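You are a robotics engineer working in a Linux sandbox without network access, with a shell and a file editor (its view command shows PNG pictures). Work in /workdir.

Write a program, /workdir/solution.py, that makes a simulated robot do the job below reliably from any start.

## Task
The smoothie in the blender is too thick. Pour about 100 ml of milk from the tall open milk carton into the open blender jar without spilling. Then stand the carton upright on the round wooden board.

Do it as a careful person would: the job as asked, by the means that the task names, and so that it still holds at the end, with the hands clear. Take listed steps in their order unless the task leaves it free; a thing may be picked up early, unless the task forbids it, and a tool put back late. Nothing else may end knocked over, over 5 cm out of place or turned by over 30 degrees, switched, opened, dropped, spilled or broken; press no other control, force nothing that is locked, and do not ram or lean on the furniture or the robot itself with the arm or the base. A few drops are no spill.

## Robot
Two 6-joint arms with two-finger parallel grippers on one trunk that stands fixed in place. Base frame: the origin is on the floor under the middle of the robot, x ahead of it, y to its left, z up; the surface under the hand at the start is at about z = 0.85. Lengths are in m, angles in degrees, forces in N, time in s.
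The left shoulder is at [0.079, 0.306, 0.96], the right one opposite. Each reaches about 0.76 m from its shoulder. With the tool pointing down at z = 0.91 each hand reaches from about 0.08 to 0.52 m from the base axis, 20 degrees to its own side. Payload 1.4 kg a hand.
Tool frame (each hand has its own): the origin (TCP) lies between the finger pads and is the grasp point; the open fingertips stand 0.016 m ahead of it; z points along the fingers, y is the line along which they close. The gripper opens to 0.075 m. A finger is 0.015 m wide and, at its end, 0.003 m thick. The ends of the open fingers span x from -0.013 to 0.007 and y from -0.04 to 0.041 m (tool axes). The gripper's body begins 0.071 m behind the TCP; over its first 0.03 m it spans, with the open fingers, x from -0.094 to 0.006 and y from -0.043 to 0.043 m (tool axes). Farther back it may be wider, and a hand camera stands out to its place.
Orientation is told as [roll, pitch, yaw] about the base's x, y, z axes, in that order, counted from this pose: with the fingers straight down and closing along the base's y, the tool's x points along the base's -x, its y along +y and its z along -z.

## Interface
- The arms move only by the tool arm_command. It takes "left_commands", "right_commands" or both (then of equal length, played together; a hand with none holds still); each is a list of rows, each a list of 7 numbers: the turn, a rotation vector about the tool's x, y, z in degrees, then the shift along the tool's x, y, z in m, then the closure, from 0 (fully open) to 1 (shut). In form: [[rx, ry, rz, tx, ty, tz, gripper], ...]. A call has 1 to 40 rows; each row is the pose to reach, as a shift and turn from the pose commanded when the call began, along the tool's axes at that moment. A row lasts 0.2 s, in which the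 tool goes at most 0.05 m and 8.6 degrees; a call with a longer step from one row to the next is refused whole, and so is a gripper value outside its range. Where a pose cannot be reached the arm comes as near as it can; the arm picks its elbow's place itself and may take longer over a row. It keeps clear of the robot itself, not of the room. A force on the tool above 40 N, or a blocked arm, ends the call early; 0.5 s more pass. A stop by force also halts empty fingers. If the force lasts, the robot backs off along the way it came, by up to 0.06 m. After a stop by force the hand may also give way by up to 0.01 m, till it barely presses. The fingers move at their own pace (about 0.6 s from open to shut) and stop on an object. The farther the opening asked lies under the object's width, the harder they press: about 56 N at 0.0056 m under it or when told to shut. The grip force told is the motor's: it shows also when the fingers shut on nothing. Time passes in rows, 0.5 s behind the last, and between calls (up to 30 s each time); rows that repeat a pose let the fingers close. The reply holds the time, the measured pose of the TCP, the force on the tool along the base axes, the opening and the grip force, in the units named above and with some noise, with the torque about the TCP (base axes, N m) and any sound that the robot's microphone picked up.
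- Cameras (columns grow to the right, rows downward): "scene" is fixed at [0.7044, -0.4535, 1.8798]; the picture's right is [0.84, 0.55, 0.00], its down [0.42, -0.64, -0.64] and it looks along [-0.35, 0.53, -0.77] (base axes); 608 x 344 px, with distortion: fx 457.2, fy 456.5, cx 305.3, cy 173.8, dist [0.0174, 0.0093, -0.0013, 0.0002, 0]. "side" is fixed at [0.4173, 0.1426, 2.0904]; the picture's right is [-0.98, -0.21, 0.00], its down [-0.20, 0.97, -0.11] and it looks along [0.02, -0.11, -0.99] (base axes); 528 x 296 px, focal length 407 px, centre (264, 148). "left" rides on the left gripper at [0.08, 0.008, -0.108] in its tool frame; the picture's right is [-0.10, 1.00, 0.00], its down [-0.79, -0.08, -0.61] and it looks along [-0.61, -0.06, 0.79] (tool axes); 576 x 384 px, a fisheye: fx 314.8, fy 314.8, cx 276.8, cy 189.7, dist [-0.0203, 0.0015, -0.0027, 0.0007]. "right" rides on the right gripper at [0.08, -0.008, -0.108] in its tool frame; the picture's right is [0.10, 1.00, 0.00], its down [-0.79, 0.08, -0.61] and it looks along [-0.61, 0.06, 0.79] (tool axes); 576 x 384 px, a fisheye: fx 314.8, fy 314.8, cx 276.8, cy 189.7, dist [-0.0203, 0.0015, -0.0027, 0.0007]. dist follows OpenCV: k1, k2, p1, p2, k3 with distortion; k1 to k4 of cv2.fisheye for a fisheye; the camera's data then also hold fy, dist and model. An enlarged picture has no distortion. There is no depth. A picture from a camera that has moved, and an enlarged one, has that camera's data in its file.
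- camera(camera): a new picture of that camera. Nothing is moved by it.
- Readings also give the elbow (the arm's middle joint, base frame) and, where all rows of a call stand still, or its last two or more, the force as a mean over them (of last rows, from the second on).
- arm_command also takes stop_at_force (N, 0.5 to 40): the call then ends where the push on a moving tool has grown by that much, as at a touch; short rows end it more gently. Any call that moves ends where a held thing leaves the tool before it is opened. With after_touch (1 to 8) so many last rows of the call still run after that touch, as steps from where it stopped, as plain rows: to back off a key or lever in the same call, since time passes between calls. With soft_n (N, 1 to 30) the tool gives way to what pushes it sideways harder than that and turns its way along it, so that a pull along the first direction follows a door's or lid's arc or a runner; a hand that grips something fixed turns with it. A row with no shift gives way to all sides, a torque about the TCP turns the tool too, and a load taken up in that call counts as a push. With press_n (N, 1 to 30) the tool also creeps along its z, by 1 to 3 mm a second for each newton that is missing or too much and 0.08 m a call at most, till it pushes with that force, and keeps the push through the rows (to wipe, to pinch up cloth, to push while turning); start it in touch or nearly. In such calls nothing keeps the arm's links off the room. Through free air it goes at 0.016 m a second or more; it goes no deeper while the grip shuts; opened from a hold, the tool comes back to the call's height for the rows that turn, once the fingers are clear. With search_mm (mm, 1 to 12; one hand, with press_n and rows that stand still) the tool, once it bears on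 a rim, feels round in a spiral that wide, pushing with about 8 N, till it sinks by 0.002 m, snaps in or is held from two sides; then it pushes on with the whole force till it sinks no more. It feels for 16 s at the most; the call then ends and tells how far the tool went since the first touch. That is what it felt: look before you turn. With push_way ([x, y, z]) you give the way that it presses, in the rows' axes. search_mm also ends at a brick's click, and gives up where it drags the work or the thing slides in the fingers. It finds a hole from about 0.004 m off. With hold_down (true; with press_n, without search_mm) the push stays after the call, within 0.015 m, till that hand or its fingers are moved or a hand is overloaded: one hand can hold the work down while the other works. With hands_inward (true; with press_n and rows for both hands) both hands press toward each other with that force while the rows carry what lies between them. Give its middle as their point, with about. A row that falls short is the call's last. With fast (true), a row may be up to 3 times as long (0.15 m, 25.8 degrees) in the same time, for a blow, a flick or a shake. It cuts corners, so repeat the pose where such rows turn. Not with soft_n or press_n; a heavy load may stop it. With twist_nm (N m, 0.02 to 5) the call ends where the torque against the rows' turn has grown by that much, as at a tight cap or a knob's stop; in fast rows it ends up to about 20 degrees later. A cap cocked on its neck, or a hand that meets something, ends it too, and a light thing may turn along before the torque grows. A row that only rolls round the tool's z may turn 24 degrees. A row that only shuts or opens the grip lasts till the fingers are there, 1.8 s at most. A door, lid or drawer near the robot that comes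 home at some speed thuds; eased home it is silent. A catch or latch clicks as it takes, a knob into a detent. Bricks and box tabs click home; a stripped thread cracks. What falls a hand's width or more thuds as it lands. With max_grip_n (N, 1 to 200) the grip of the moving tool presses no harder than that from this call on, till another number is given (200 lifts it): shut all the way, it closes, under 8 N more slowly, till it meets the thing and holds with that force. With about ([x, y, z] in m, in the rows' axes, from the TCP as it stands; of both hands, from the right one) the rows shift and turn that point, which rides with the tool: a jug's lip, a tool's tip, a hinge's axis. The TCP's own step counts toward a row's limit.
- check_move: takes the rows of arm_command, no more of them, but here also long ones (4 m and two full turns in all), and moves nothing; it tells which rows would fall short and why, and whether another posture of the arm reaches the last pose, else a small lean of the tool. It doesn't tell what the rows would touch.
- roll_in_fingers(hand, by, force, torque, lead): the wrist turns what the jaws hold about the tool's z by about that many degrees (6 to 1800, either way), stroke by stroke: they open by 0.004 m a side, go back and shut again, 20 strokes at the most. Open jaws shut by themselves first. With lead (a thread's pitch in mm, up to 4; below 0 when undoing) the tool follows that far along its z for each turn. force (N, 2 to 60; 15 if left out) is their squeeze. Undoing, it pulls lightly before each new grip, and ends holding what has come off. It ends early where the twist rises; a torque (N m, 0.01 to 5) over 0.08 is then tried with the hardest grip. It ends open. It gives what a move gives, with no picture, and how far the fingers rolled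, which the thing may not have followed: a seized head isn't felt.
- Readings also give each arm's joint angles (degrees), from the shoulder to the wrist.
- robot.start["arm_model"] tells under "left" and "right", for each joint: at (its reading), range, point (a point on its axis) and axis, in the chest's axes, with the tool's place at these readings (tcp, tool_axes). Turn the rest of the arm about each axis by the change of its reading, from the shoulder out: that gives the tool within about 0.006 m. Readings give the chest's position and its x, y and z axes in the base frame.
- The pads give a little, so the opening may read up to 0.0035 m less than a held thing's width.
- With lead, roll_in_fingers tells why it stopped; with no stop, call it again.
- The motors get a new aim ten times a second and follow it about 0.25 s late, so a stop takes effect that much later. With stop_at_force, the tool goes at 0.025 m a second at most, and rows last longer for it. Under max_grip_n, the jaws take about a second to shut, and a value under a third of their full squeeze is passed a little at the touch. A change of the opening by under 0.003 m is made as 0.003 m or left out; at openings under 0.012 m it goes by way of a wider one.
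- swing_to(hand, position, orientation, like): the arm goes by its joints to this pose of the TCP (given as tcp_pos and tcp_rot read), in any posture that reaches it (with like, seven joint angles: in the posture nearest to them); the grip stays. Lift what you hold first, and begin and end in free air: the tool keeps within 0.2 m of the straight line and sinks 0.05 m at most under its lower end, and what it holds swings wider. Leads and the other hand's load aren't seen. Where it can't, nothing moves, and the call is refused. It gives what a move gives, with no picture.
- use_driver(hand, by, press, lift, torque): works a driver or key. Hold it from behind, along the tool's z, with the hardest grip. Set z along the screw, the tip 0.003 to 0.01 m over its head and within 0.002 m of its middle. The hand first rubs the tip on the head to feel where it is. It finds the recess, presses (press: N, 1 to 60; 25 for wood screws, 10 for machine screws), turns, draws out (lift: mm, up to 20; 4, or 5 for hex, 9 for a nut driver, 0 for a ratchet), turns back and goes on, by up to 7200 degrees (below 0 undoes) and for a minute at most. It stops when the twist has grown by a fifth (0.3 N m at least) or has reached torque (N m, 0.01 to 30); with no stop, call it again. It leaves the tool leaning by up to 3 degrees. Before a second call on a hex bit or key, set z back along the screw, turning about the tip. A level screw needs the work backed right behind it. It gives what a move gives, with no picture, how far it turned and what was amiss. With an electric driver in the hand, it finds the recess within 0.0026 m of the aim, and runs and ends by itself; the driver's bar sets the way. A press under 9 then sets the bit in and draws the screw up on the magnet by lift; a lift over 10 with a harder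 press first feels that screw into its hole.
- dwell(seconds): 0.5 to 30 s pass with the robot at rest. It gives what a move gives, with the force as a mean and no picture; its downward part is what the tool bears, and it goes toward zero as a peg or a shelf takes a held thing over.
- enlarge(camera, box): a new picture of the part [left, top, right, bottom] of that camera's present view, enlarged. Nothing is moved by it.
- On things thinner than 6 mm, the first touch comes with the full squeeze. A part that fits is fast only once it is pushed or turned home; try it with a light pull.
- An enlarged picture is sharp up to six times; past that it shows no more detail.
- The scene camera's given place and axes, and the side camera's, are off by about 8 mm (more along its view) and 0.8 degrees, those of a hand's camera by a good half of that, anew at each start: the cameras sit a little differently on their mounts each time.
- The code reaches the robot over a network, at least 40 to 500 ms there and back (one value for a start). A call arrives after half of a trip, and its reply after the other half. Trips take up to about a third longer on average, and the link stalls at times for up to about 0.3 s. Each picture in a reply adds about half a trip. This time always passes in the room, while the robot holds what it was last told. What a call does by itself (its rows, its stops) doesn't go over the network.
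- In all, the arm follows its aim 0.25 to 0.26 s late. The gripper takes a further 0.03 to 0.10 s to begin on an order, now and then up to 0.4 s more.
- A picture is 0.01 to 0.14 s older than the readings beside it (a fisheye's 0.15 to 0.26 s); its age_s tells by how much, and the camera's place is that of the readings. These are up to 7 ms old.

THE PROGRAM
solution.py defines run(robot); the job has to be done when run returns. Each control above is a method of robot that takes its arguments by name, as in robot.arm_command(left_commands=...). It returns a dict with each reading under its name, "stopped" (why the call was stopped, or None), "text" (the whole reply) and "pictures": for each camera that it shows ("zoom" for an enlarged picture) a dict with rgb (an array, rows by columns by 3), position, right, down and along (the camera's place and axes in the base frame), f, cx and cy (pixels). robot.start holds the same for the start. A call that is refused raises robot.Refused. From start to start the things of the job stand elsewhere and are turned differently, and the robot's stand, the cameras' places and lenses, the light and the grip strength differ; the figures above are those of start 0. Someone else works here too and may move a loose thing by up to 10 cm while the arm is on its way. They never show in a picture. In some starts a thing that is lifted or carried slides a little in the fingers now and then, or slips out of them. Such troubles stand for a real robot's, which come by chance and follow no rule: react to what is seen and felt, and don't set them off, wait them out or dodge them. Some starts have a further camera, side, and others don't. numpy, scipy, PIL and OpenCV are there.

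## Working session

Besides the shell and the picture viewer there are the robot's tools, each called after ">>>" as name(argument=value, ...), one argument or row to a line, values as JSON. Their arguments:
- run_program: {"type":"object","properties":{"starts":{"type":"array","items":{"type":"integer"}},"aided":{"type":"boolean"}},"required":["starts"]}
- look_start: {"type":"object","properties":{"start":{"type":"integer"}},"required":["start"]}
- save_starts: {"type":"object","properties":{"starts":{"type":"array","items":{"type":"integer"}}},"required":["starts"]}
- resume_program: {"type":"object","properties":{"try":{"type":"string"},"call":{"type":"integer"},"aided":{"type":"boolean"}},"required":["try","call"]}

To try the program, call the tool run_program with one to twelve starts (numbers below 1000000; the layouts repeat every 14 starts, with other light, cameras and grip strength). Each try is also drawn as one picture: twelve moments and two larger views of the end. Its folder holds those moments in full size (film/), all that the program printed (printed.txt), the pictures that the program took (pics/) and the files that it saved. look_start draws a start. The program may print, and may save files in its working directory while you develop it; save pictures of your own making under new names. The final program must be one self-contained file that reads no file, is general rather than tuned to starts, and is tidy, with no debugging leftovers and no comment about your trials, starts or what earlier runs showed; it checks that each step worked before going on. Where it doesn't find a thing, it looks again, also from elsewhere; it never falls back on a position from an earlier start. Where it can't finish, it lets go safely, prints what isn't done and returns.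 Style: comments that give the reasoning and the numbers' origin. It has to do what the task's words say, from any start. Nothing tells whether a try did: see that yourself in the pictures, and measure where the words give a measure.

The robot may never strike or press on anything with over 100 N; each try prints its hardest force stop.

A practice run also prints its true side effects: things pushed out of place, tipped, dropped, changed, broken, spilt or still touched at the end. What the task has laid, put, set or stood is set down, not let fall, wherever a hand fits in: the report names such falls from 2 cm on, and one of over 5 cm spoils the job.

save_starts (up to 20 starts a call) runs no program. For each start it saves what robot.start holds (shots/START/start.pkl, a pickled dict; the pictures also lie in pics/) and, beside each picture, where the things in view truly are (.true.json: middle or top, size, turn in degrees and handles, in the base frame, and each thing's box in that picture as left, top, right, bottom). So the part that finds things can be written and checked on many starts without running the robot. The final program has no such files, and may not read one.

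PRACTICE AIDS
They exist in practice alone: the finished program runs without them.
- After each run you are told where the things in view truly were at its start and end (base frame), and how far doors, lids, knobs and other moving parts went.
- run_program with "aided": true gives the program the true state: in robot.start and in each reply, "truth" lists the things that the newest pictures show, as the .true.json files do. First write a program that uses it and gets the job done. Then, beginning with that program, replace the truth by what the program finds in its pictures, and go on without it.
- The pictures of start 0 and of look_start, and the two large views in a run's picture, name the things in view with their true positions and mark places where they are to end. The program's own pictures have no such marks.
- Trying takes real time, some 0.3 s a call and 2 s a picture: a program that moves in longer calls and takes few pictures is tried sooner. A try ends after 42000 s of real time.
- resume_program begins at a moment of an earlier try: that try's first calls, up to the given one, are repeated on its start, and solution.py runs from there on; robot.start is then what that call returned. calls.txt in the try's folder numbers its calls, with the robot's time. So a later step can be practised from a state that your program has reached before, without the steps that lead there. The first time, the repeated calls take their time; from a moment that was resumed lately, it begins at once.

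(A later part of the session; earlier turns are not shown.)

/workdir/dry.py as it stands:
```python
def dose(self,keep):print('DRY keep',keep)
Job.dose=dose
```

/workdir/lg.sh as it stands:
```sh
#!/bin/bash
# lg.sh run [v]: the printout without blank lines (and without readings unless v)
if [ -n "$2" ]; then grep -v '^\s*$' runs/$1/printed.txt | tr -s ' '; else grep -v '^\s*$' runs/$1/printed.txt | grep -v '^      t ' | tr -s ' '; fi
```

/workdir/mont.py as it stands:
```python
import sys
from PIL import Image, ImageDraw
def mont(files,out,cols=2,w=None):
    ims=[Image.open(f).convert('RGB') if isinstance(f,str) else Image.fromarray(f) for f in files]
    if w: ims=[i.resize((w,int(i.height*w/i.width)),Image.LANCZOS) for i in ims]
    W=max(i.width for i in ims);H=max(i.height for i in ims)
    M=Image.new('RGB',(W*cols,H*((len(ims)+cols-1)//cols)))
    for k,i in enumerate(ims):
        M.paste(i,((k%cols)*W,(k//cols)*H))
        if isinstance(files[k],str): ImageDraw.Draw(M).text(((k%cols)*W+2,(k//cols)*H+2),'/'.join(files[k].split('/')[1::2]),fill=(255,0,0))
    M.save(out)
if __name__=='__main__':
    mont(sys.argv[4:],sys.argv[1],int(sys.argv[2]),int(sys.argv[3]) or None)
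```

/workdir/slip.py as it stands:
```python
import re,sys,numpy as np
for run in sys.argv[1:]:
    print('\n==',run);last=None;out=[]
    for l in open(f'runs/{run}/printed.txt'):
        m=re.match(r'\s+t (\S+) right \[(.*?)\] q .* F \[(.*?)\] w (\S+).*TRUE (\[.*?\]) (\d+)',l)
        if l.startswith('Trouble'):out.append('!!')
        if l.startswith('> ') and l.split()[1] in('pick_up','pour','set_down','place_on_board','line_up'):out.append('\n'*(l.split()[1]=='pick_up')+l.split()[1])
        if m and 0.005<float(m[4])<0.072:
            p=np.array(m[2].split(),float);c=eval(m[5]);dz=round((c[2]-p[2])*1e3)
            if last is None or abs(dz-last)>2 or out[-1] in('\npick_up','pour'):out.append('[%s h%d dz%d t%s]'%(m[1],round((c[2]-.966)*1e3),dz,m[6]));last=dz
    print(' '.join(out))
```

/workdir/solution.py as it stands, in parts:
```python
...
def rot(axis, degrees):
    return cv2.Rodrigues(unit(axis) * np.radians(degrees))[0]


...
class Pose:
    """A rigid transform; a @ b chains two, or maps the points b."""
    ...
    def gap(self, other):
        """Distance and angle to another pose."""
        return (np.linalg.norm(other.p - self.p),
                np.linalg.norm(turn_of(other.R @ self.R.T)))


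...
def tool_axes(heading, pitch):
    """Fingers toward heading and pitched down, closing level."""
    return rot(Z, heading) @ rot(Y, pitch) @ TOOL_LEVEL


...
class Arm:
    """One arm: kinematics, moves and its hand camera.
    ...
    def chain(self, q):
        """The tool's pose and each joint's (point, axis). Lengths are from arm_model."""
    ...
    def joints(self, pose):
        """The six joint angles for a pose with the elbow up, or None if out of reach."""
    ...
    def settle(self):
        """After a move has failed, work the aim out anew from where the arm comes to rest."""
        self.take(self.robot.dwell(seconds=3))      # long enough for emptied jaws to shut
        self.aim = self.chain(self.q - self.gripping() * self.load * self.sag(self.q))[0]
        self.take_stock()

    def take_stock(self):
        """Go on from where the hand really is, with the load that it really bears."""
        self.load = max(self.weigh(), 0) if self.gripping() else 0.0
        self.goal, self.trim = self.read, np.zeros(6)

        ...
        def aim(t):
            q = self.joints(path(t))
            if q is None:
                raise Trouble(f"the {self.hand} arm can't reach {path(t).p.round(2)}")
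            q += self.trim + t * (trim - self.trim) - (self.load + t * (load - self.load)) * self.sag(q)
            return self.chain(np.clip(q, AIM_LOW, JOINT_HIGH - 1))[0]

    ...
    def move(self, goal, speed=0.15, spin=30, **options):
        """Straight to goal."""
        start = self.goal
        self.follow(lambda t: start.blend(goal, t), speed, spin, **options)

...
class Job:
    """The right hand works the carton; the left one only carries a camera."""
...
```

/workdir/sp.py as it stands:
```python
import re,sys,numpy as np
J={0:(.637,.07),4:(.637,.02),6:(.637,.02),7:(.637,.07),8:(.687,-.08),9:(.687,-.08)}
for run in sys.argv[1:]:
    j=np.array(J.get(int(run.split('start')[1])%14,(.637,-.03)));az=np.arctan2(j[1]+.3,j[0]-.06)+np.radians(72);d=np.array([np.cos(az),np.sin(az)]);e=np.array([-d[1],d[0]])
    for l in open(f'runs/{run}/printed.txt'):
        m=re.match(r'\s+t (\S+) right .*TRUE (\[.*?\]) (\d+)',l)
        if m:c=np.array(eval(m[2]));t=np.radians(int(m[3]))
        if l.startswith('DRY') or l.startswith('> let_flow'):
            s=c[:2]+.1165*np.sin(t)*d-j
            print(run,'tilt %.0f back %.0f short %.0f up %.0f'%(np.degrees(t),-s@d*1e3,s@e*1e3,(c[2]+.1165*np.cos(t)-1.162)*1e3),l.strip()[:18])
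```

```bash
cd /workdir && cat > ov.sh <<'E'
#!/bin/bash
R=$(ls runs | grep ^$1); python3 sp.py $R 2>/dev/null | cut -c5-; grep -H -E 'Trouble|CRASH' runs/$1*/printed.txt | sed 's/runs.//; s/.printed.txt//'
for r in $R; do echo ${r:4} $(./lg.sh $r | grep -E 'sight_jar|check_slide e' | awk '{print $4 $5}') '|' $(./lg.sh $r | grep -E '= (volume|wrist)' | head -3 | sed 's/ t .*//; s/= [a-z]*//; s/\.[0-9]*//g') '|' $(./lg.sh $r | grep -E '= weigh' | awk '{printf "%d ",$3*100}'); done
E
chmod +x ov.sh; ./ov.sh 014; python3 slip.py $(ls runs | grep ^014) | cut -c1-300 | grep -v '^$' | sed 's/line_up //g'; ./lg.sh 014_start36 v | tail -48 | cut -c1-190
```

```text
start21 tilt 59 back 29 short 16 up 109 DRY keep 854.28486
start24 tilt 63 back 40 short 1 up 115 DRY keep 747.12557
start25 tilt 64 back 21 short -12 up 105 DRY keep 676.17454
start26 tilt 57 back 14 short 3 up 111 DRY keep 772.25002
start28 tilt 58 back 23 short 13 up 98 DRY keep 775.31571
start31 tilt 58 back 16 short 10 up 101 DRY keep 787.86871
014_start24:Trouble: the right camera doesn't see the jar where it was.
014_start36:Trouble: the right arm stopped: stopped in row 3 (right hand): the arm was blocked; the commanded pose is now the measured one.
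014_start36:Trouble: the right arm stopped: stopped in row 9 (right hand): the arm was blocked; the commanded pose is now the measured one.
014_start36:Trouble: the right arm stopped: stopped in row 3 (right hand): the arm was blocked; the commanded pose is now the measured one.
014_start36:Trouble: row 1 steps farther than a row can; nothing moved.
014_start36:Trouble: row 1 steps farther than a row can; nothing moved.
014_start36:Trouble: row 1 steps farther than a row can; nothing moved.
start21 e0.63c1.83 e0.56c1.81 e0.53c1.84 e0.44c1.00 e0.41c0.98 | 353 353 [ 2 -1] | 82 81 74 83 82 82 81 78 77 72 -2
start24 e0.33c1.63 e0.44c1.19 e0.59c1.84 e0.50c1.80 e0.43c1.00 e0.41c1.00 | 355 355 [ 2 -2] | 73 68 71 66 65 64 72 66 65 65 63 66 -10
start25 e0.64c1.91 e0.61c1.87 e0.49c1.86 e0.55c1.00 e0.49c1.00 | 351 351 [ 2 -2] | 66 60 65 65 63 65 68 66 64 63 60 -6
start26 e0.51c1.60 e0.58c1.87 e0.52c1.87 e0.46c1.00 e0.41c1.00 | 351 351 [ 5 -4] | 76 69 66 66 64 64 74 73 74 71 65 -7
start28 e0.63c1.90 e0.56c1.91 e0.50c1.85 e0.47c1.00 e0.42c1.00 | 353 353 [0 4] | 75 72 74 80 72 77 74 71 -6
start31 e0.65c1.88 e0.58c1.69 e0.49c1.81 e0.46c1.00 e0.45c1.00 | 355 355 [-3 -0] | 78 70 72 70 82 81 81 76 73 -9
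start36 e0.63c1.92 e0.58c1.93 e0.50c1.85 e0.50c1.00 e0.62c1.89 e0.57c1.90 e0.51c1.81 e0.48c1.00 | 351 351 [5 2] | 92 87 91 91 90 90 97 -8 89 85 89 87 227 227 227
== 014_start21
pick_up [47.5 h1 dz1 t0] [51.2 h12 dz-3 t4] pour [56.8 h40 dz-3 t0] [64.5 h227 dz-7 t44] place_on_board [90.8 h52 dz-10 t2] [92.7 h48 dz-16 t2] [101.9 h99 dz-22 t0] set_down [105.0 h79 dz-26 t1] [117.0 h31 dz-22 t0]
== 014_start24
!! 
pick_up [57.8 h0 dz0 t0] [61.8 h14 dz-3 t0] pour [68.2 h32 dz-3 t2] [70.4 h31 dz-8 t2] [87.3 h270 dz-5 t63] [91.5 h218 dz-10 t49] place_on_board [117.2 h31 dz-21 t3] [122.0 h41 dz-24 t2] set_down [130.4 h32 dz-20 t2]
== 014_start25
pick_up [42.8 h1 dz-1 t0] [46.7 h19 dz-5 t2] pour [52.1 h34 dz-5 t1] [64.3 h220 dz-8 t50] [76.0 h38 dz-5 t6] place_on_board [97.9 h52 dz-11 t2] set_down
== 014_start26
pick_up [57.7 h1 dz-20 t0] [62.0 h10 dz-25 t4] pour [67.9 h33 dz-28 t2] [78.3 h226 dz-24 t41] [80.2 h184 dz-27 t42] [84.5 h257 dz-23 t57] [89.0 h199 dz-26 t42] place_on_board [108.7 h72 dz-29 t3] [118.3 h123 dz-32 t3] set_down [137.8 h32 dz-28 t3]
== 014_start28
pick_up [60.4 h1 dz17 t0] pour [71.8 h41 dz15 t2] [82.0 h216 dz10 t43] [87.3 h232 dz6 t58] [96.2 h44 dz15 t2] place_on_board [118.9 h92 dz10 t3] set_down [135.3 h31 dz13 t1]
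== 014_start31
pick_up [52.9 h0 dz20 t0] pour [62.8 h36 dz18 t5] [70.7 h207 dz11 t43] [73.0 h235 dz8 t58] [80.6 h41 dz18 t4] place_on_board [102.1 h76 dz14 t3] set_down [114.3 h32 dz18 t2]
== 014_start36
pick_up [54.2 h1 dz4 t0] [58.1 h7 dz0 t2] pour [64.9 h32 dz-6 t1] [73.8 h218 dz-13 t42] !! !! [89.9 h172 dz-16 t43] [95.2 h30 dz-8 t1] set_down [108.3 h1 dz-3 t0] 
pick_up [160.4 h1 dz-15 t0] [165.2 h2 dz-20 t2] pour [170.5 h30 dz-20 t1] !! set_down !! set_down !! set_down !!
 t 167.1 right [ 0.47 -0.275 1.008] q [ 3.9 -12.2 146.6 -35.2 90.4 -1.6] F [ 1.1 -0.2 -13.6] w 0.066 TRUE [0.482, -0.274, 0.988] 2
= weigh 0.8592 t 167.1
 t 168.5 right [ 0.471 -0.275 1.013] q [ 3.8 -12.7 146.3 -34.9 90.4 -1.6] F [ 4.8 0.3 -11.2] w 0.066 TRUE [0.482, -0.274, 0.992] 1
> check_hold
FIT 27 sight_carton e0.70 c0.00 [-3.6 -0.7 -0. ] [ 0.7 -3. 0. ]
= held [-4.005 -0.482 1.034] [ 0.131 0.646 -0.029]
= wrist [4.946 1.552]
> pour
> carry
 t 170.5 right [ 0.472 -0.264 1.016] q [ 5.3 -12.7 145.8 -34.9 90.5 -1.6] F [ -0.5 -0.5 -12.5] w 0.066 TRUE [0.483, -0.265, 0.996] 1
= weigh 0.8908 t 170.5
> check_hold
FIT 28 sight_carton e0.68 c0.00 [ 0.2 -0.4 0. ] [ 0.3 0.7 -0. ]
= held [-4.802 -0.329 1.198] [-0.012 0.015 -0.116]
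> check_slide 0.0
FIT 29 check_slide e0.48 c1.00 [ 17.3 -3.9 -15.1] [2.9 1.6 0.7]
= held [-4.802 -0.329 16.304] [-0.012 0.015 -0.116]
> tip 45
 t 177.0 right [ 0.681 -0.248 1.213] q [ 14.2 31.5 60.8 -5.1 117. -42.7] F [-15.4 -5.2 -16.1] w 0.066 TRUE [0.699, -0.248, 1.192] 43
> line_up
FIT 30 spout_miss e0.46 c0.69 [16.3 -4.7 15.5] [ 0.1 -2.3 -2.4]
= spout_miss [0.007 0.011 0.014] t 177.0
> tip 45
 t 179.5 right [ 0.681 -0.25 1.153] q [ 13.7 31. 68.7 -5.1 116. -38.6] F [-4.6 -1.3 -4.1] w 0.066 stopped in row 3 (right hand): the arm was blocked; the commanded pose is now the measured o
 t 183.3 right [ 0.681 -0.25 1.152] q [ 13.6 31. 68.8 -5.1 116. -38.6] F [-1.6 -1. -1.6] w 0.066 TRUE [0.696, -0.249, 1.134] 40
= weigh 0.8764 t 183.3
Trouble: the right arm stopped: stopped in row 3 (right hand): the arm was blocked; the commanded pose is now the measured one.
> recover
> leave_jar
> tip 45
 t 185.2 right [ 0.682 -0.253 1.162] q [ 13.5 31. 68.2 -5.5 115.7 -43.9] F [-9.3 -1.9 -8. ] w 0.066 TRUE [0.697, -0.251, 1.142] 45
 t 190.3 right [ 0.448 -0.278 1.026] q [ 3.9 -19.4 137.2 -8.2 89.8 -6.5] F [ 5. 1.4 -7.3] w 0.066 TRUE [0.457, -0.276, 1.007] 13
= weigh 2.2737 t 190.3
> set_down
Trouble: row 1 steps farther than a row can; nothing moved.
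> recover
> leave_jar
= weigh 2.2737 t 190.3
> set_down
Trouble: row 1 steps farther than a row can; nothing moved.
> recover
> leave_jar
= weigh 2.2737 t 190.3
> set_down
Trouble: row 1 steps farther than a row can; nothing moved.
About 4 ml of milk went into the jar.
Not done: that isn't the 100 ml asked for.
Not done: the carton isn't seen to stand on the board.
```

```bash
cd /workdir && ./lg.sh 014_start36 v | grep -n -A22 -m1 '> tip 45' | cut -c1-200; grep -E '^(4[4-9]|5[0-6]) ' runs/014_start36/calls.txt | cut -c1-150; grep -l blocked runs/*/printed.txt; grep -h -i blocked runs/*/printed.txt | grep '^      t' | tr -s ' ' | cut -c1-200
```

```text
62:> tip 45
63- t 73.8 right [ 0.692 -0.26 1.197] q [ 12.4 34.2 56.4 0.8 114.8 -41.2] F [ -7.8 -2.1 -13.4] w 0.0662 TRUE [0.709, -0.25, 1.184] 42
64-> line_up
65-FIT 16 spout_miss e0.43 c0.73 [28.9 2.1 10.1] [-0.3 -0.6 3.5]
66-= spout_miss [0.021 0.016 0.005] t 73.8
67-> tip 45
68- t 76.3 right [ 0.675 -0.268 1.089] q [ 11.4 32.7 69.2 6.8 112.9 -40.2] F [ 2.7 0.8 -7.8] w 0.0662 stopped in row 3 (right hand): the arm was blocked; the commanded pose is now the measured one TRU
69- t 80.1 right [ 0.674 -0.268 1.081] q [ 11.5 32.9 69.7 7.2 112.6 -40.2] F [ 2.2 -0.3 -5.9] w 0.0662 TRUE [0.687, -0.256, 1.068] 47
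70-= weigh 0.9004 t 80.1
71-Trouble: the right arm stopped: stopped in row 3 (right hand): the arm was blocked; the commanded pose is now the measured one.
72-> recover
73-> leave_jar
74-> tip 45
75- t 83.3 right [ 0.673 -0.266 1.071] q [ 11.4 32.8 71.5 6.4 111.6 -39.8] F [ 2.6 0.5 -6.9] w 0.0662 stopped in row 9 (right hand): the arm was blocked; the commanded pose is now the measured one TRU
76- t 87.1 right [ 0.672 -0.265 1.067] q [ 11.4 32.8 71.9 6.6 111.4 -39.8] F [ 3.2 0.5 -5.5] w 0.0662 TRUE [0.685, -0.253, 1.054] 47
77-= weigh 0.9004 t 87.1
78-Trouble: the right arm stopped: stopped in row 9 (right hand): the arm was blocked; the commanded pose is now the measured one.
79-> recover
80-> leave_jar
81-> tip 45
82- t 89.9 right [ 0.679 -0.269 1.154] q [ 11.4 29.5 69.8 -3.3 113.1 -41.2] F [ 2.7 0.6 -10.5] w 0.0662 TRUE [0.694, -0.257, 1.138] 43
83- t 95.2 right [ 0.465 -0.275 1.004] q [ 4. -12.8 148.8 -37.4 90.3 -2.4] F [ 4.9 2.2 -8.2] w 0.066 TRUE [0.476, -0.273, 0.996] 1
84-= weigh 0.9721 t 95.2
44 68.7 s camera
45 73.8 s arm_command
46 74.1 s enlarge
47 76.3 s arm_command
48 80.1 s dwell
49 83.3 s arm_command
50 87.1 s dwell
51 89.9 s arm_command
52 95.2 s arm_command
53 98.6 s arm_command
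54 100.2 s arm_command
55 101.9 s arm_command
56 103.6 s arm_command
runs/012_start10/printed.txt
runs/014_start36/printed.txt
 t 82.1 right [ 0.463 -0.079 0.937] q [ 28.9 13. 144.9 -60.1 92.3 8.4] F [-0.3 0.2 1.1] w 0.0008 stopped in row 3 (right hand): the arm was blocked (hand on something outside); the commanded pose is n
 t 76.3 right [ 0.675 -0.268 1.089] q [ 11.4 32.7 69.2 6.8 112.9 -40.2] F [ 2.7 0.8 -7.8] w 0.0662 stopped in row 3 (right hand): the arm was blocked; the commanded pose is now the measured one TRUE [
 t 83.3 right [ 0.673 -0.266 1.071] q [ 11.4 32.8 71.5 6.4 111.6 -39.8] F [ 2.6 0.5 -6.9] w 0.0662 stopped in row 9 (right hand): the arm was blocked; the commanded pose is now the measured one TRUE [
 t 179.5 right [ 0.681 -0.25 1.153] q [ 13.7 31. 68.7 -5.1 116. -38.6] F [-4.6 -1.3 -4.1] w 0.066 stopped in row 3 (right hand): the arm was blocked; the commanded pose is now the measured one TRUE [0
```

```bash
cd /workdir && cat > exp2.py <<'E'
np.set_printoptions(precision=3,suppress=True,linewidth=170)
Arm.calibrate=lambda s,p:(None,None)
def run(robot):
    robot.start.setdefault('pictures',{})['right']=None
    arm=Arm(robot,'right');arm.closure=1.0;arm.load=0.88
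    arm.settle()
    def st(tag):
        print(tag,'p',arm.read.p,'lag',(arm.aim.p-arm.read.p)*1e3,'%.0f %.1f'%(arm.aim.gap(arm.read)[0]*1e3,arm.aim.gap(arm.read)[1]),'dq',(arm.q-arm.joints(arm.aim)).round(1),'F',arm.force)
    _ac=robot.arm_command
    def go(tag,pose,**k):
        try:arm.move(pose,**k);st(tag);return True
        except Trouble as e:
            print(tag,'!!',str(e)[23:70]);arm.load=0.88;return False
    st('start')
    for name,R in (('level',tool_axes(0,12)),('roll',rot(X,-45)@tool_axes(0,2))):
        go('home',Pose((.46,-.30,1.16),R),speed=.1)
        for x in np.arange(.48,.72,.02):
            if not go(name,Pose((x,-.30,1.16),R),speed=.1,rest=3):break
            if not go(' down',Pose((x-.005,-.30,1.15),R),speed=.1,rest=1):break
    print('\n'*2500)
E
cat src/*.py exp2.py > solution.py
```

```text
(no output)
```

>>> resume_program(
  try="014_start36",
  call=40,
)

```text
start 36: the program ran to its end; ended at 152 s after 51 calls; force stops 0; side effects: milk carton tipped; milk carton is still touched; picture: runs/015_start36/film.png
truly, at the start (base frame, m): milk carton middle [0.424, -0.218, 0.966], turned -112.0 degrees; blender jar middle [0.687, -0.08, 1.068], turned -90.0 degrees; round wooden board middle [0.432, 0.184, 0.865], turned 178.0 degrees; blender speed dial middle [0.617, -0.129, 0.89], turned to 0.0 degrees (shut 0.0, open 100.0); blender base middle [0.688, -0.081, 0.919], turned -90.0 degrees; tall glass middle [0.64, 0.33, 0.918], turned -90.0 degrees; top drawer middle [0.558, 0.5, 0.728], slid to 0.0 (shut 0.0, open 0.475); plastic milk jug middle [0.661, 0.205, 0.925], turned 120.0 degrees; blender cord middle [0.698, -0.632, 0.863]; microwave door middle [0.851, -0.481, 0.984], turned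 to 0.0 degrees (shut 0.0, open 100.0); lid middle [0.87, -0.12, 0.855], turned -90.0 degrees; spoon middle [0.67, 0.43, 0.859], turned 4.0 degrees; second drawer middle [0.558, 0.5, 0.596], slid to 0.0 (shut 0.0, open 0.475); right cupboard door middle [0.359, -0.399, 0.481], turned to 0.0 degrees (shut 0.0, open 108.0)
truly, at the end (base frame, m): milk carton middle [0.711, -0.286, 1.137], turned -86.0 degrees; blender jar middle [0.687, -0.08, 1.068], turned -90.0 degrees; round wooden board middle [0.432, 0.184, 0.865], turned 178.0 degrees; plastic milk jug middle [0.661, 0.205, 0.925], turned 120.0 degrees; microwave door middle [0.851, -0.481, 0.984], turned to 0.0 degrees (shut 0.0, open 100.0); blender speed dial middle [0.617, -0.129, 0.89], turned to 0.0 degrees (shut 0.0, open 100.0); blender base middle [0.688, -0.081, 0.919], turned -90.0 degrees; tall glass middle [0.64, 0.33, 0.918], turned -90.0 degrees; lid middle [0.87, -0.12, 0.855], turned -90.0 degrees; tall glass middle [0.76, 0.3, 0.918], turned -90.0 degrees; food processor dial middle [0.99, -0.129, 0.923], turned to 0.0 degrees (shut 0.0, open 60.0); tall glass middle [0.83, 0.205, 0.918], turned -90.0 degrees; pulse button middle [1.021, -0.123, 0.976], slid to -0.0 (shut 0.0, open 0.003); microwave turntable middle [0.994, -0.49, 0.898], turned to 0.0 degrees (shut 0.0, open 90.0); blender cord middle [0.698, -0.632, 0.863]; microwave power dial middle [0.823, -0.701, 1.034], turned to 180.0 degrees (shut 0.0, open 180.0)
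truly, parts that move: blender speed dial turns from 0 (shut) to 100 (open) degrees: 0 at the start, 0 to 0 on the way, 0 at the end; top drawer slides from 0 (shut) to 475 (open) mm: 0 at the start, 0 to 0 on the way, 0 at the end; microwave door turns from 0 (shut) to 100 (open) degrees: 0 at the start, 0 to 0 on the way, 0 at the end; second drawer slides from 0 (shut) to 475 (open) mm: 0 at the start, 0 to 0 on the way, 0 at the end; right cupboard door turns from 0 (shut) to 108 (open) degrees: 0 at the start, 0 to 0 on the way, 0 at the end; food processor dial turns from 0 (shut) to 60 (open) degrees: 0 at the start, 0 to 0 on the way, 0 at the end; pulse button slides from 0 (shut) to 3 (open) mm: -0 at the start, -0 to -0 on the way, -0 at the end; microwave power dial turns from 0 (shut) to 180 (open) degrees: 180 at the start, 180 to 180 on the way, 180 at the end
```

```bash
cd /workdir && ./lg.sh 015_start36 | grep -v '^ down' | cut -c1-130;  ./lg.sh 015_start36 | grep '^ down' | tail -2; grep -c '!!' runs/015_start36/printed.txt
```

```text
start p [ 0.448 -0.236 1.005] lag [12.983 2.292 85.637] 87 16.5 dq [ 0. 2.3 2.8 11.4 -0. 0.1] F [-3.7 1. -9.1]
home p [ 0.461 -0.299 1.161] lag [ 0.646 -1.2 85.002] 85 15.5 dq [ 0.3 2.2 3.6 9.6 0.2 -0.7] F [ -2.5 1. -12.4]
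level p [ 0.479 -0.299 1.158] lag [ 1.926 -0.9 90.325] 90 16.6 dq [ 0.3 2.3 3.6 10.8 0.2 -0.7] F [ -3.6 -0.2 -12.3]
level p [ 0.5 -0.299 1.163] lag [ 1.129 -1.1 87.092] 87 15.9 dq [ 0.3 2.3 3.3 10.3 0.2 -0.7] F [ -3.9 0.6 -11.2]
level p [ 0.52 -0.299 1.165] lag [ 0.354 -0.6 86.61 ] 87 15.8 dq [ 0.2 2.5 2.9 10.4 0.1 -0.7] F [ -3.9 -0.2 -12.5]
level p [ 0.54 -0.3 1.166] lag [ 0.398 -0.4 88.285] 88 16.0 dq [ 0.1 2.5 2.9 10.6 -0.1 -0.7] F [ -3.4 0.8 -10.9]
level p [ 0.56 -0.3 1.167] lag [-0.54 -0.3 89.321] 89 15.7 dq [ 0. 2.5 3.1 10. -0.1 -0.7] F [ -5. 1.3 -11.7]
level p [ 0.58 -0.3 1.167] lag [-1.361 -0.3 91.516] 92 15.9 dq [ 0.1 2.7 3.2 10.1 -0.1 -0.7] F [ -5. 0.3 -12.8]
level p [ 0.6 -0.3 1.169] lag [-1.868 0. 91.468] 91 15.9 dq [ 0.1 2.7 2.8 10.4 0.2 -0.6] F [ -6.1 0.6 -12.4]
level p [ 0.619 -0.3 1.171] lag [-2.367 0.5 91.969] 92 15.8 dq [ 0. 2.7 3. 10.1 0.1 -0.6] F [ -5.3 0.8 -11.8]
level p [ 0.639 -0.3 1.17 ] lag [-2.867 0.5 95.003] 95 16.1 dq [ 0. 2.8 3.1 10.3 0.1 -0.6] F [ -7.2 0.6 -13.3]
level p [ 0.659 -0.3 1.174] lag [-4.679 0. 93.347] 93 15.7 dq [ 0.1 3. 2.4 10.2 0.1 -0.6] F [ -7.9 -0.1 -13. ]
level p [ 0.679 -0.301 1.177] lag [-5.331 0.6 92.156] 92 15.6 dq [ 0. 3.1 2. 10.5 0.1 -0.6] F [ -8.3 0.5 -13. ]
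level p [ 0.7 -0.3 1.173] lag [-7.576 0.1 97.93 ] 98 16.1 dq [ 0. 3.4 2.1 10.5 0.1 -0.5] F [ -9.8 -0.4 -13.1]
home p [ 0.465 -0.299 1.161] lag [-14.648 -3.388 87.499] 89 16.9 dq [-0.1 3.5 2. 11.5 -0.2 1.6] F [ 4. -0.5 -5.1]
roll p [ 0.479 -0.299 1.153] lag [-8.646 -3.709 97.223] 98 18.0 dq [ 0.1 2.4 3.4 12.4 -0. 1.6] F [ -4. 0.9 -11.6]
roll p [ 0.499 -0.299 1.159] lag [-9.029 -3.252 92.554] 93 16.9 dq [ 0.1 2.2 3.4 11.4 -0.3 1.7] F [ -4. -0.1 -10.8]
roll p [ 0.518 -0.299 1.159] lag [-8.996 -3.613 94.619] 95 16.8 dq [ 0.1 2.2 3.7 11. -0.3 1.6] F [ -5.1 0.3 -10.4]
roll p [ 0.539 -0.299 1.162] lag [-10.348 -3.288 94.036] 95 16.6 dq [ 0.1 2.5 3.4 10.9 -0.2 1.6] F [ -4.5 0.1 -11.7]
roll p [ 0.559 -0.299 1.164] lag [-10.684 -3.375 94.517] 95 16.8 dq [ 0. 2.5 3.2 11.2 -0.4 1.7] F [ -4.4 -0.2 -11.1]
roll p [ 0.579 -0.298 1.165] lag [-11.901 -3.771 95.47 ] 96 16.7 dq [ 0. 2.7 3. 11.1 -0.4 1.7] F [ -4.2 0.3 -10.6]
roll p [ 0.599 -0.298 1.165] lag [-12.601 -4.576 97.597] 99 16.6 dq [ 0.2 2.9 3.2 10.7 -0. 1.4] F [ -5. -0.7 -10.9]
roll p [ 0.619 -0.298 1.168] lag [-13.184 -4.287 97.798] 99 16.9 dq [ 0.2 2.9 2.7 11.3 -0.1 1.4] F [ -5.9 0. -11.3]
roll p [ 0.639 -0.298 1.167] lag [-14.453 -4.105 100.97 ] 102 17.2 dq [ 0.2 3. 2.7 11.5 -0.1 1.4] F [ -4.9 -0.2 -11.1]
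roll p [ 0.659 -0.299 1.169] lag [-15.214 -3.628 101.005] 102 16.7 dq [ 0.1 3.1 2.9 10.9 -0.2 1.4] F [ -6.3 0.2 -10.1]
roll p [ 0.679 -0.298 1.168] lag [-16.375 -4.058 104.691] 106 17.1 dq [ 0.2 3.3 2.8 11.1 -0.1 1.4] F [ -7.6 0.1 -12.8]
roll p [ 0.698 -0.299 1.173] lag [-16.853 -3.493 102.407] 104 16.8 dq [ 0.1 3.1 2.7 11. -0.1 1.4] F [ -8.3 -0.5 -11.9]
 down p [ 0.678 -0.299 1.153] lag [-19.219 -3.559 109.567] 111 18.0 dq [ 0.1 4.3 1.6 12.2 -0.1 1.4] F [ 3.1 0.2 -7.9]
 down p [ 0.698 -0.299 1.153] lag [-20.039 -3.195 111.721] 114 18.0 dq [ 0. 4.3 1.7 12. -0.2 1.4] F [ 2.1 0.1 -7.5]
0
```

```bash
cd /workdir && ls runs/014_start36/film; cat > exp2.py <<'E'
np.set_printoptions(precision=3,suppress=True,linewidth=170)
_play=Arm.play
def play(self,aims,**o):
    rb=self.robot
    class W:
        def __getattr__(s,n):return getattr(rb,n)
        def arm_command(s,**k):
            r=rb.arm_command(**k)
            if r['stopped']:
                print('TEXT',r['text'][:900]);print('ROWS',np.array(list(k.values())[0]));print('AIMQ',np.array([self.joints(a) for a in [self.aim]+aims]))
                for c in ('scene','left'):cv2.imwrite('stop%d_%s.png'%(r['time_s'],c),rb.camera(camera=c)['pictures'][c]['rgb'][...,::-1])
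            return r
    self.robot=W()
    try:_play(self,aims,**o)
    finally:self.robot=rb
    if self.load:print('   lag %.0f'%(self.aim.gap(self.read)[0]*1e3),(self.q-self.joints(self.aim)).round(1),len(aims))
Arm.play=play
E
cat src/*.py dbg.py dry.py exp2.py > solution.py
```

```text
00_0s.png
01_15s.png
02_24s.png
03_42s.png
04_60s.png
05_80s.png
06_95s.png
07_114s.png
08_126s.png
09_147s.png
10_165s.png
11_192s.png
```

>>> run_program(
  starts=[36],
  aided=true,
)

```text
start 36: the program ran to its end; ended at 155 s after 92 calls; force stops 0; side effects: none; picture: runs/016_start36/film.png
truly, at the start (base frame, m): milk carton middle [0.424, -0.218, 0.966], turned -112.0 degrees; blender jar middle [0.687, -0.08, 1.068], turned -90.0 degrees; round wooden board middle [0.432, 0.184, 0.865], turned 178.0 degrees; blender speed dial middle [0.617, -0.129, 0.89], turned to 0.0 degrees (shut 0.0, open 100.0); blender base middle [0.688, -0.081, 0.919], turned -90.0 degrees; tall glass middle [0.64, 0.33, 0.918], turned -90.0 degrees; top drawer middle [0.558, 0.5, 0.728], slid to 0.0 (shut 0.0, open 0.475); plastic milk jug middle [0.661, 0.205, 0.925], turned 120.0 degrees; blender cord middle [0.698, -0.632, 0.863]; microwave door middle [0.851, -0.481, 0.984], turned to 0.0 degrees (shut 0.0, open 100.0); lid middle [0.87, -0.12, 0.855], turned -90.0 degrees; spoon middle [0.67, 0.43, 0.859], turned 4.0 degrees; second drawer middle [0.558, 0.5, 0.596], slid to 0.0 (shut 0.0, open 0.475); right cupboard door middle [0.359, -0.399, 0.481], turned to 0.0 degrees (shut 0.0, open 108.0)
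truly, at the end (base frame, m): milk carton middle [0.459, 0.199, 0.996], turned -39.0 degrees; blender jar middle [0.688, -0.08, 1.068], turned -90.0 degrees; round wooden board middle [0.432, 0.184, 0.865], turned 178.0 degrees
truly, parts that move: blender speed dial turns from 0 (shut) to 100 (open) degrees: 0 at the start, 0 to 0 on the way, 0 at the end; top drawer slides from 0 (shut) to 475 (open) mm: 0 at the start, 0 to 0 on the way, 0 at the end; microwave door turns from 0 (shut) to 100 (open) degrees: 0 at the start, 0 to 0 on the way, 0 at the end; second drawer slides from 0 (shut) to 475 (open) mm: 0 at the start, 0 to 0 on the way, 0 at the end; right cupboard door turns from 0 (shut) to 108 (open) degrees: 0 at the start, 0 to 0 on the way, 0 at the end; pulse button slides from 0 (shut) to 3 (open) mm: -0 at the start, -0 to -0 on the way, -0 at the end; food processor dial turns from 0 (shut) to 60 (open) degrees: 0 at the start, 0 to 0 on the way, 0 at the end
```

```bash
cd /workdir && ./lg.sh 016_start36 v | grep -A40 -m1 '> tip 45' | grep -E '^ (t|lag)|spout_miss \[' | cut -c1-130;  ./lg.sh 016_start36 | grep -A16 TEXT | head -40;  ./lg.sh 016_start36 | grep -m3 weigh; python3 mont.py pics/m.png 2 640 runs/014_start36/film/05_80s.png runs/014_start36/film/11_192s.png
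```

```text
 t 72.5 right [ 0.679 -0.251 1.208] q [ 14.2 32.3 57.5 0.6 118.3 -40.4] F [ -9. -3.4 -13.5] w 0.0665 TRUE [0.697, -0.243, 1.195] 4
 lag 95 [-0.2 2.8 3.5 9.9 -1.1 2.1] 20
= spout_miss [0.006 0.012 0.019] t 72.5
 t 74.6 right [ 0.682 -0.256 1.164] q [ 13.5 31.7 66.1 -4.2 117.6 -40.5] F [11.2 3.1 -5.6] w 0.0665 TRUE [0.699, -0.244, 1.147] 43
 lag 122 [ 0.3 5.6 2.3 11.6 -0.5 2. ] 3
= spout_miss [ 0.018 0.004 -0.026] t 74.6
 t 76.7 right [ 0.663 -0.261 1.209] q [ 13.4 26.9 65.8 -2.4 117.5 -40.5] F [ 7.2 1.9 -5.8] w 0.0665 TRUE [0.68, -0.25, 1.194] 42
 lag 101 [ 0.2 4.5 2.3 9.3 -0.7 2. ] 3
= spout_miss [-0.01 0.003 0.019] t 76.7
 t 78.7 right [ 0.664 -0.266 1.197] q [ 12.9 27. 67.8 -3.7 117.3 -40.5] F [ 2.3 1.3 -5.8] w 0.0665 TRUE [0.681, -0.255, 1.183] 42
 lag 94 [ 0.2 3.1 2.1 11.7 -0.3 2. ] 3
= spout_miss [-0.007 -0.001 0.007] t 78.7
 t 80.7 right [ 0.669 -0.265 1.189] q [ 12.9 28. 68. -4.8 117.2 -40.5] F [-4.6 -1.2 -9.5] w 0.0665 TRUE [0.686, -0.254, 1.175] 42
 lag 95 [ 0.3 2.6 3.1 11.5 -0.3 2. ] 2
= spout_miss [-0.001 -0.001 -0. ] t 80.7
 t 83.3 right [ 0.669 -0.206 1.214] q [ 20.6 33.1 61.1 -8.4 124.9 -58.2] F [-2.7 -1.3 -8.4] w 0.0665 TRUE [0.688, -0.195, 1.199] 5
 lag 89 [-0.1 2.8 3.2 10.2 -0.4 2.1] 6
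= spout_miss [-0. -0.002 -0.003] t 83.3
 t 85.9 right [ 0.68 -0.265 1.173] q [ 12.6 30.6 67.3 -5.8 117.2 -41.3] F [10.1 2.2 -5.5] w 0.0665 TRUE [0.697, -0.255, 1.156] 43
 lag 113 [-0. 5.2 2.4 10.5 -0.3 1.2] 6
 t 91.0 right [ 0.466 -0.278 1.027] q [ 3.9 -16.1 143.8 -27.9 91.2 -2.2] F [ 5.9 1.4 -8. ] w 0.0662 TRUE [0.478, -0.276, 1.018] 1
 lag 93 [ 0.4 3.2 2.6 11.9 0.5 -0.4] 21
= weigh 0.8845 t 57.3
= weigh 0.8697 t 59.1
= weigh 0.9174 t 63.8
```

View /workdir/pics/m.png

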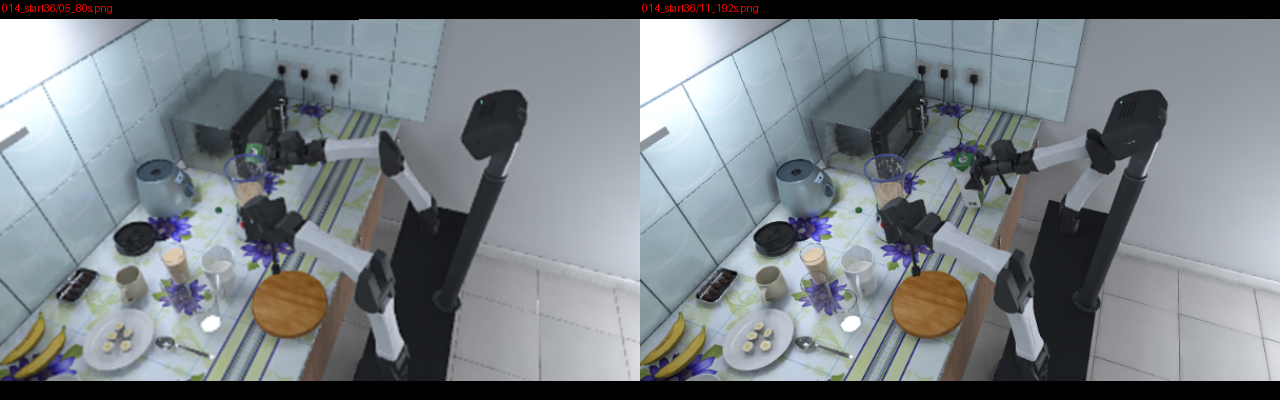

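```bash
cd /workdir && cat > exp2.py <<'E'
np.set_printoptions(precision=3,suppress=True,linewidth=170)
Arm.calibrate=lambda s,p:(None,None)
def run(robot):
    robot.start.setdefault('pictures',{})['right']=None
    arm=Arm(robot,'right');arm.closure=1.0;arm.load=0.88
    arm.settle()
    def st(tag):
        print(tag,'p',arm.read.p[[0,2]],'lag %.0f %.1f'%(arm.aim.gap(arm.read)[0]*1e3,arm.aim.gap(arm.read)[1]),'dq',(arm.q-arm.joints(arm.aim)).round(1)[1:4],'F',arm.force)
    def go(tag,pose,**k):
        try:
            arm.move(pose,**k)
            if tag:st(tag)
            return True
        except Trouble as e:
            print(tag,'!!',str(e)[23:85],arm.read.p,arm.q);arm.load=0.88;return False
    R=rot(X,-45)@tool_axes(-5,2)
    P=lambda dx,dz=0:Pose((.69+dx,-.30,1.2+dz),R)
    go('',P(-.2),speed=.1)
    for rest in (0,1,3):
        for dx,dz,sp in ((-.01,0,.12),(-.015,.01,.12),(-.02,0,.12),(-.02,.02,.12),(-.03,.02,.03),(-.04,0,.12)):
            go('',P(-.05),speed=.1,rest=0);go('',P(0),speed=.1,rest=0)
            go(f'r{rest} {dx} {dz} {sp}',P(dx,dz),speed=sp,rest=rest)
    print(robot.check_move(right_commands=[[0,0,0,0,0,.3,1]]))
    print('\n'*2500)
E
cat src/*.py exp2.py > solution.py
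```

```text
(no output)
```

>>> resume_program(
  try="014_start36",
  call=40,
)

```text
start 36: the program ran to its end; ended at 186 s after 61 calls; force stops 0; side effects: milk carton tipped; milk carton is still touched; picture: runs/017_start36/film.png
truly, at the start (base frame, m): milk carton middle [0.424, -0.218, 0.966], turned -112.0 degrees; blender jar middle [0.687, -0.08, 1.068], turned -90.0 degrees; round wooden board middle [0.432, 0.184, 0.865], turned 178.0 degrees; blender speed dial middle [0.617, -0.129, 0.89], turned to 0.0 degrees (shut 0.0, open 100.0); blender base middle [0.688, -0.081, 0.919], turned -90.0 degrees; tall glass middle [0.64, 0.33, 0.918], turned -90.0 degrees; top drawer middle [0.558, 0.5, 0.728], slid to 0.0 (shut 0.0, open 0.475); plastic milk jug middle [0.661, 0.205, 0.925], turned 120.0 degrees; blender cord middle [0.698, -0.632, 0.863]; microwave door middle [0.851, -0.481, 0.984], turned to 0.0 degrees (shut 0.0, open 100.0); lid middle [0.87, -0.12, 0.855], turned -90.0 degrees; spoon middle [0.67, 0.43, 0.859], turned 4.0 degrees; second drawer middle [0.558, 0.5, 0.596], slid to 0.0 (shut 0.0, open 0.475); right cupboard door middle [0.359, -0.399, 0.481], turned to 0.0 degrees (shut 0.0, open 108.0)
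truly, at the end (base frame, m): milk carton middle [0.672, -0.288, 1.162], turned -90.0 degrees; blender jar middle [0.687, -0.08, 1.068], turned -90.0 degrees; round wooden board middle [0.432, 0.184, 0.865], turned 178.0 degrees; plastic milk jug middle [0.661, 0.205, 0.925], turned 120.0 degrees; microwave door middle [0.851, -0.481, 0.984], turned to 0.0 degrees (shut 0.0, open 100.0); blender speed dial middle [0.617, -0.129, 0.89], turned to 0.0 degrees (shut 0.0, open 100.0); tall glass middle [0.64, 0.33, 0.918], turned -90.0 degrees; blender base middle [0.688, -0.081, 0.919], turned -90.0 degrees; tall glass middle [0.76, 0.3, 0.918], turned -90.0 degrees; tall glass middle [0.83, 0.205, 0.918], turned -90.0 degrees; lid middle [0.87, -0.12, 0.855], turned -90.0 degrees; food processor dial middle [0.99, -0.129, 0.923], turned to 0.0 degrees (shut 0.0, open 60.0); pulse button middle [1.021, -0.123, 0.976], slid to -0.0 (shut 0.0, open 0.003); blender cord middle [0.698, -0.632, 0.863]; microwave power dial middle [0.823, -0.701, 1.034], turned to 180.0 degrees (shut 0.0, open 180.0)
truly, parts that move: blender speed dial turns from 0 (shut) to 100 (open) degrees: 0 at the start, 0 to 0 on the way, 0 at the end; top drawer slides from 0 (shut) to 475 (open) mm: 0 at the start, 0 to 0 on the way, 0 at the end; microwave door turns from 0 (shut) to 100 (open) degrees: 0 at the start, 0 to 0 on the way, 0 at the end; second drawer slides from 0 (shut) to 475 (open) mm: 0 at the start, 0 to 0 on the way, 0 at the end; right cupboard door turns from 0 (shut) to 108 (open) degrees: 0 at the start, 0 to 0 on the way, 0 at the end; pulse button slides from 0 (shut) to 3 (open) mm: -0 at the start, -0 to -0 on the way, -0 at the end; food processor dial turns from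 0 (shut) to 60 (open) degrees: 0 at the start, 0 to 0 on the way, 0 at the end; microwave power dial turns from 0 (shut) to 180 (open) degrees: 180 at the start, 180 to 180 on the way, 180 at the end
```

```bash
cd /workdir && ./lg.sh 017_start36 | cut -c1-400
```

```text
r0 -0.01 0 0.12 p [0.688 1.19 ] lag 125 19.2 dq [ 5.6 1.5 12.3] F [11.9 1.2 -4.3]
r0 -0.015 0.01 0.12 p [0.684 1.202] lag 122 18.4 dq [ 6. 1. 11.7] F [10.6 1.5 -6.5]
r0 -0.02 0 0.12 !! stopped in row 2 (right hand): the arm was blocked; the comman [ 0.675 -0.296 1.084] [ 5.8 28.7 77.1 1.2 99.9 -44.1]
r0 -0.02 0.02 0.12 p [0.679 1.201] lag 132 19.0 dq [ 5.4 3.5 10.4] F [ 5.7 0.9 -9.4]
r0 -0.03 0.02 0.03 p [0.668 1.206] lag 126 18.4 dq [ 5.1 3.3 10.3] F [ 9.5 1.6 -6.3]
r0 -0.04 0 0.12 !! stopped in row 3 (right hand): the arm was blocked; the comman [ 0.653 -0.297 1.083] [ 5.9 23.5 84.8 -1.3 99.6 -43.3]
r1 -0.01 0 0.12 p [0.685 1.181] lag 133 19.7 dq [ 4.8 3.9 11.2] F [ 7.4 0.2 -6.9]
r1 -0.015 0.01 0.12 p [0.682 1.194] lag 131 18.9 dq [ 5.2 3.5 10.4] F [ 9.2 1.7 -6.2]
r1 -0.02 0 0.12 !! stopped in row 3 (right hand): the arm was blocked; the comman [ 0.671 -0.296 1.076] [ 5.8 28.2 79.3 0.1 99.7 -43.3]
r1 -0.02 0.02 0.12 p [0.676 1.204] lag 130 19.0 dq [ 4.8 3.8 10.7] F [ 8.6 1.4 -6.2]
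r1 -0.03 0.02 0.03 p [0.667 1.209] lag 123 18.2 dq [ 4.9 3.2 10.4] F [ 8.3 0.2 -5.7]
r1 -0.04 0 0.12 p [0.655 1.182] lag 128 19.9 dq [ 4.8 3.2 12.2] F [ 8.3 1.3 -5.5]
r3 -0.01 0 0.12 p [0.685 1.184] lag 131 19.3 dq [ 4.8 3.7 11. ] F [ 6.1 1.3 -6.4]
r3 -0.015 0.01 0.12 p [0.683 1.192] lag 132 19.1 dq [ 5.4 3.3 10.7] F [ 7.7 0.6 -6.8]
r3 -0.02 0 0.12 !! stopped in row 5 (right hand): the arm was blocked; the comman [ 0.672 -0.296 1.076] [ 5.8 28.2 79.2 0.1 99.5 -43.3]
r3 -0.02 0.02 0.12 p [0.678 1.202] lag 132 19.2 dq [ 5.3 3.6 10.6] F [ 9.3 1.1 -5.5]
r3 -0.03 0.02 0.03 p [0.668 1.208] lag 125 18.4 dq [ 5.1 3.2 10.4] F [ 7.5 1.1 -5.8]
r3 -0.04 0 0.12 p [0.657 1.179] lag 131 20.2 dq [ 5.3 3.1 12.1] F [ 8.4 1. -6. ]
{'stopped': None, 'text': 'right hand would fall short: row 1 (row 1: the arm is stretched; short by 0.208 m and 0.0 degrees; no clear posture reaches the last pose from here)', 'right hand would fall short': 'row 1 (row 1: the arm is stretched; short by 0.208 m and 0.0 degrees; no clear posture reaches the last pose from here)', 'pictures': {}}
```

```bash
cd /workdir && cat > exp2.py <<'E'
np.set_printoptions(precision=1,suppress=True,linewidth=170)
class End(Exception):pass
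def pour(self):
    arm=self.arm;robot=self.robot;L=arm.load
    R=rot(X,-45)@tool_axes(-5,2)
    def steps(tag,dq,n,**o):
        out=[]
        for _ in range(n):
            a=arm.chain(arm.joints(arm.aim)+dq)[0];pre=(arm.q-arm.joints(a))[1:4],a.gap(arm.read)
            try:arm.play([a],**o)
            except Trouble as e:
                print(tag,*out[-5:],'!! at most',pre[0],'%.0f %.1f'%(pre[1][0]*1e3,pre[1][1]),str(e)[50:80]);arm.load=L;return
            out.append('%s%.0f/%.1f'%((arm.q-arm.joints(a))[1:4],a.gap(arm.read)[0]*1e3,a.gap(arm.read)[1]))
        print(tag,*out[-5:]);arm.take_stock()
    def home(x):
        arm.move(Pose((x-.04,-.31,1.23),R),speed=.1,load=L);arm.move(Pose((x,-.31,1.17),R),speed=.1)
    e=np.eye(6)
    home(.48);steps('q4 near',-.3*e[3],14)
    home(.68);steps('q2q3 far',-.3*e[1]-.25*e[2],14);steps('then q4',-.2*e[3],20)
    home(.48);steps('q2q3 near',-.3*e[1]-.25*e[2],14);steps('then q4',-.2*e[3],20)
    home(.68);steps('all far soft',-.3*e[1]-.25*e[2]-.25*e[3],18,soft_n=30)
    home(.68);steps('all far fast',-.3*e[1]-.25*e[2]-.25*e[3],18,fast=True)
    raise End
Job.pour=pour
_run=run
def run(robot):
    try:_run(robot)
    except End:pass
    print('\n'*2500)
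E
cat src/*.py exp2.py > solution.py
```

```text
(no output)
```

>>> run_program(
  starts=[36],
  aided=true,
)

```text
start 36: the program ran to its end; ended at 202 s after 142 calls; force stops 0; side effects: milk carton tipped; milk carton is still touched; picture: runs/018_start36/film.png
truly, at the start (base frame, m): milk carton middle [0.424, -0.218, 0.966], turned -112.0 degrees; blender jar middle [0.687, -0.08, 1.068], turned -90.0 degrees; round wooden board middle [0.432, 0.184, 0.865], turned 178.0 degrees; blender speed dial middle [0.617, -0.129, 0.89], turned to 0.0 degrees (shut 0.0, open 100.0); blender base middle [0.688, -0.081, 0.919], turned -90.0 degrees; tall glass middle [0.64, 0.33, 0.918], turned -90.0 degrees; top drawer middle [0.558, 0.5, 0.728], slid to 0.0 (shut 0.0, open 0.475); plastic milk jug middle [0.661, 0.205, 0.925], turned 120.0 degrees; blender cord middle [0.698, -0.632, 0.863]; microwave door middle [0.851, -0.481, 0.984], turned to 0.0 degrees (shut 0.0, open 100.0); lid middle [0.87, -0.12, 0.855], turned -90.0 degrees; spoon middle [0.67, 0.43, 0.859], turned 4.0 degrees; second drawer middle [0.558, 0.5, 0.596], slid to 0.0 (shut 0.0, open 0.475); right cupboard door middle [0.359, -0.399, 0.481], turned to 0.0 degrees (shut 0.0, open 108.0)
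truly, at the end (base frame, m): milk carton middle [0.688, -0.296, 1.064], turned -78.0 degrees; blender jar middle [0.687, -0.08, 1.068], turned -90.0 degrees; round wooden board middle [0.432, 0.184, 0.865], turned 178.0 degrees; blender speed dial middle [0.617, -0.129, 0.89], turned to 0.0 degrees (shut 0.0, open 100.0); microwave door middle [0.851, -0.481, 0.984], turned to 0.0 degrees (shut 0.0, open 100.0); plastic milk jug middle [0.661, 0.205, 0.925], turned 120.0 degrees; blender base middle [0.688, -0.081, 0.919], turned -90.0 degrees; tall glass middle [0.64, 0.33, 0.918], turned -90.0 degrees; lid middle [0.87, -0.12, 0.855], turned -90.0 degrees; tall glass middle [0.76, 0.3, 0.918], turned -90.0 degrees; food processor dial middle [0.99, -0.129, 0.923], turned to 0.0 degrees (shut 0.0, open 60.0); blender cord middle [0.698, -0.632, 0.863]; tall glass middle [0.83, 0.205, 0.918], turned -90.0 degrees; pulse button middle [1.021, -0.123, 0.976], slid to -0.0 (shut 0.0, open 0.003); microwave turntable middle [0.994, -0.49, 0.898], turned to 0.0 degrees (shut 0.0, open 90.0); microwave power dial middle [0.823, -0.701, 1.034], turned to 180.0 degrees (shut 0.0, open 180.0)
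truly, parts that move: blender speed dial turns from 0 (shut) to 100 (open) degrees: 0 at the start, 0 to 0 on the way, 0 at the end; top drawer slides from 0 (shut) to 475 (open) mm: 0 at the start, 0 to 0 on the way, 0 at the end; microwave door turns from 0 (shut) to 100 (open) degrees: 0 at the start, 0 to 0 on the way, 0 at the end; second drawer slides from 0 (shut) to 475 (open) mm: 0 at the start, 0 to 0 on the way, 0 at the end; right cupboard door turns from 0 (shut) to 108 (open) degrees: 0 at the start, 0 to 0 on the way, 0 at the end; food processor dial turns from 0 (shut) to 60 (open) degrees: 0 at the start, 0 to 0 on the way, 0 at the end; pulse button slides from 0 (shut) to 3 (open) mm: -0 at the start, -0 to -0 on the way, -0 at the end; microwave power dial turns from 0 (shut) to 180 (open) degrees: 180 at the start, 180 to 180 on the way, 180 at the end
```

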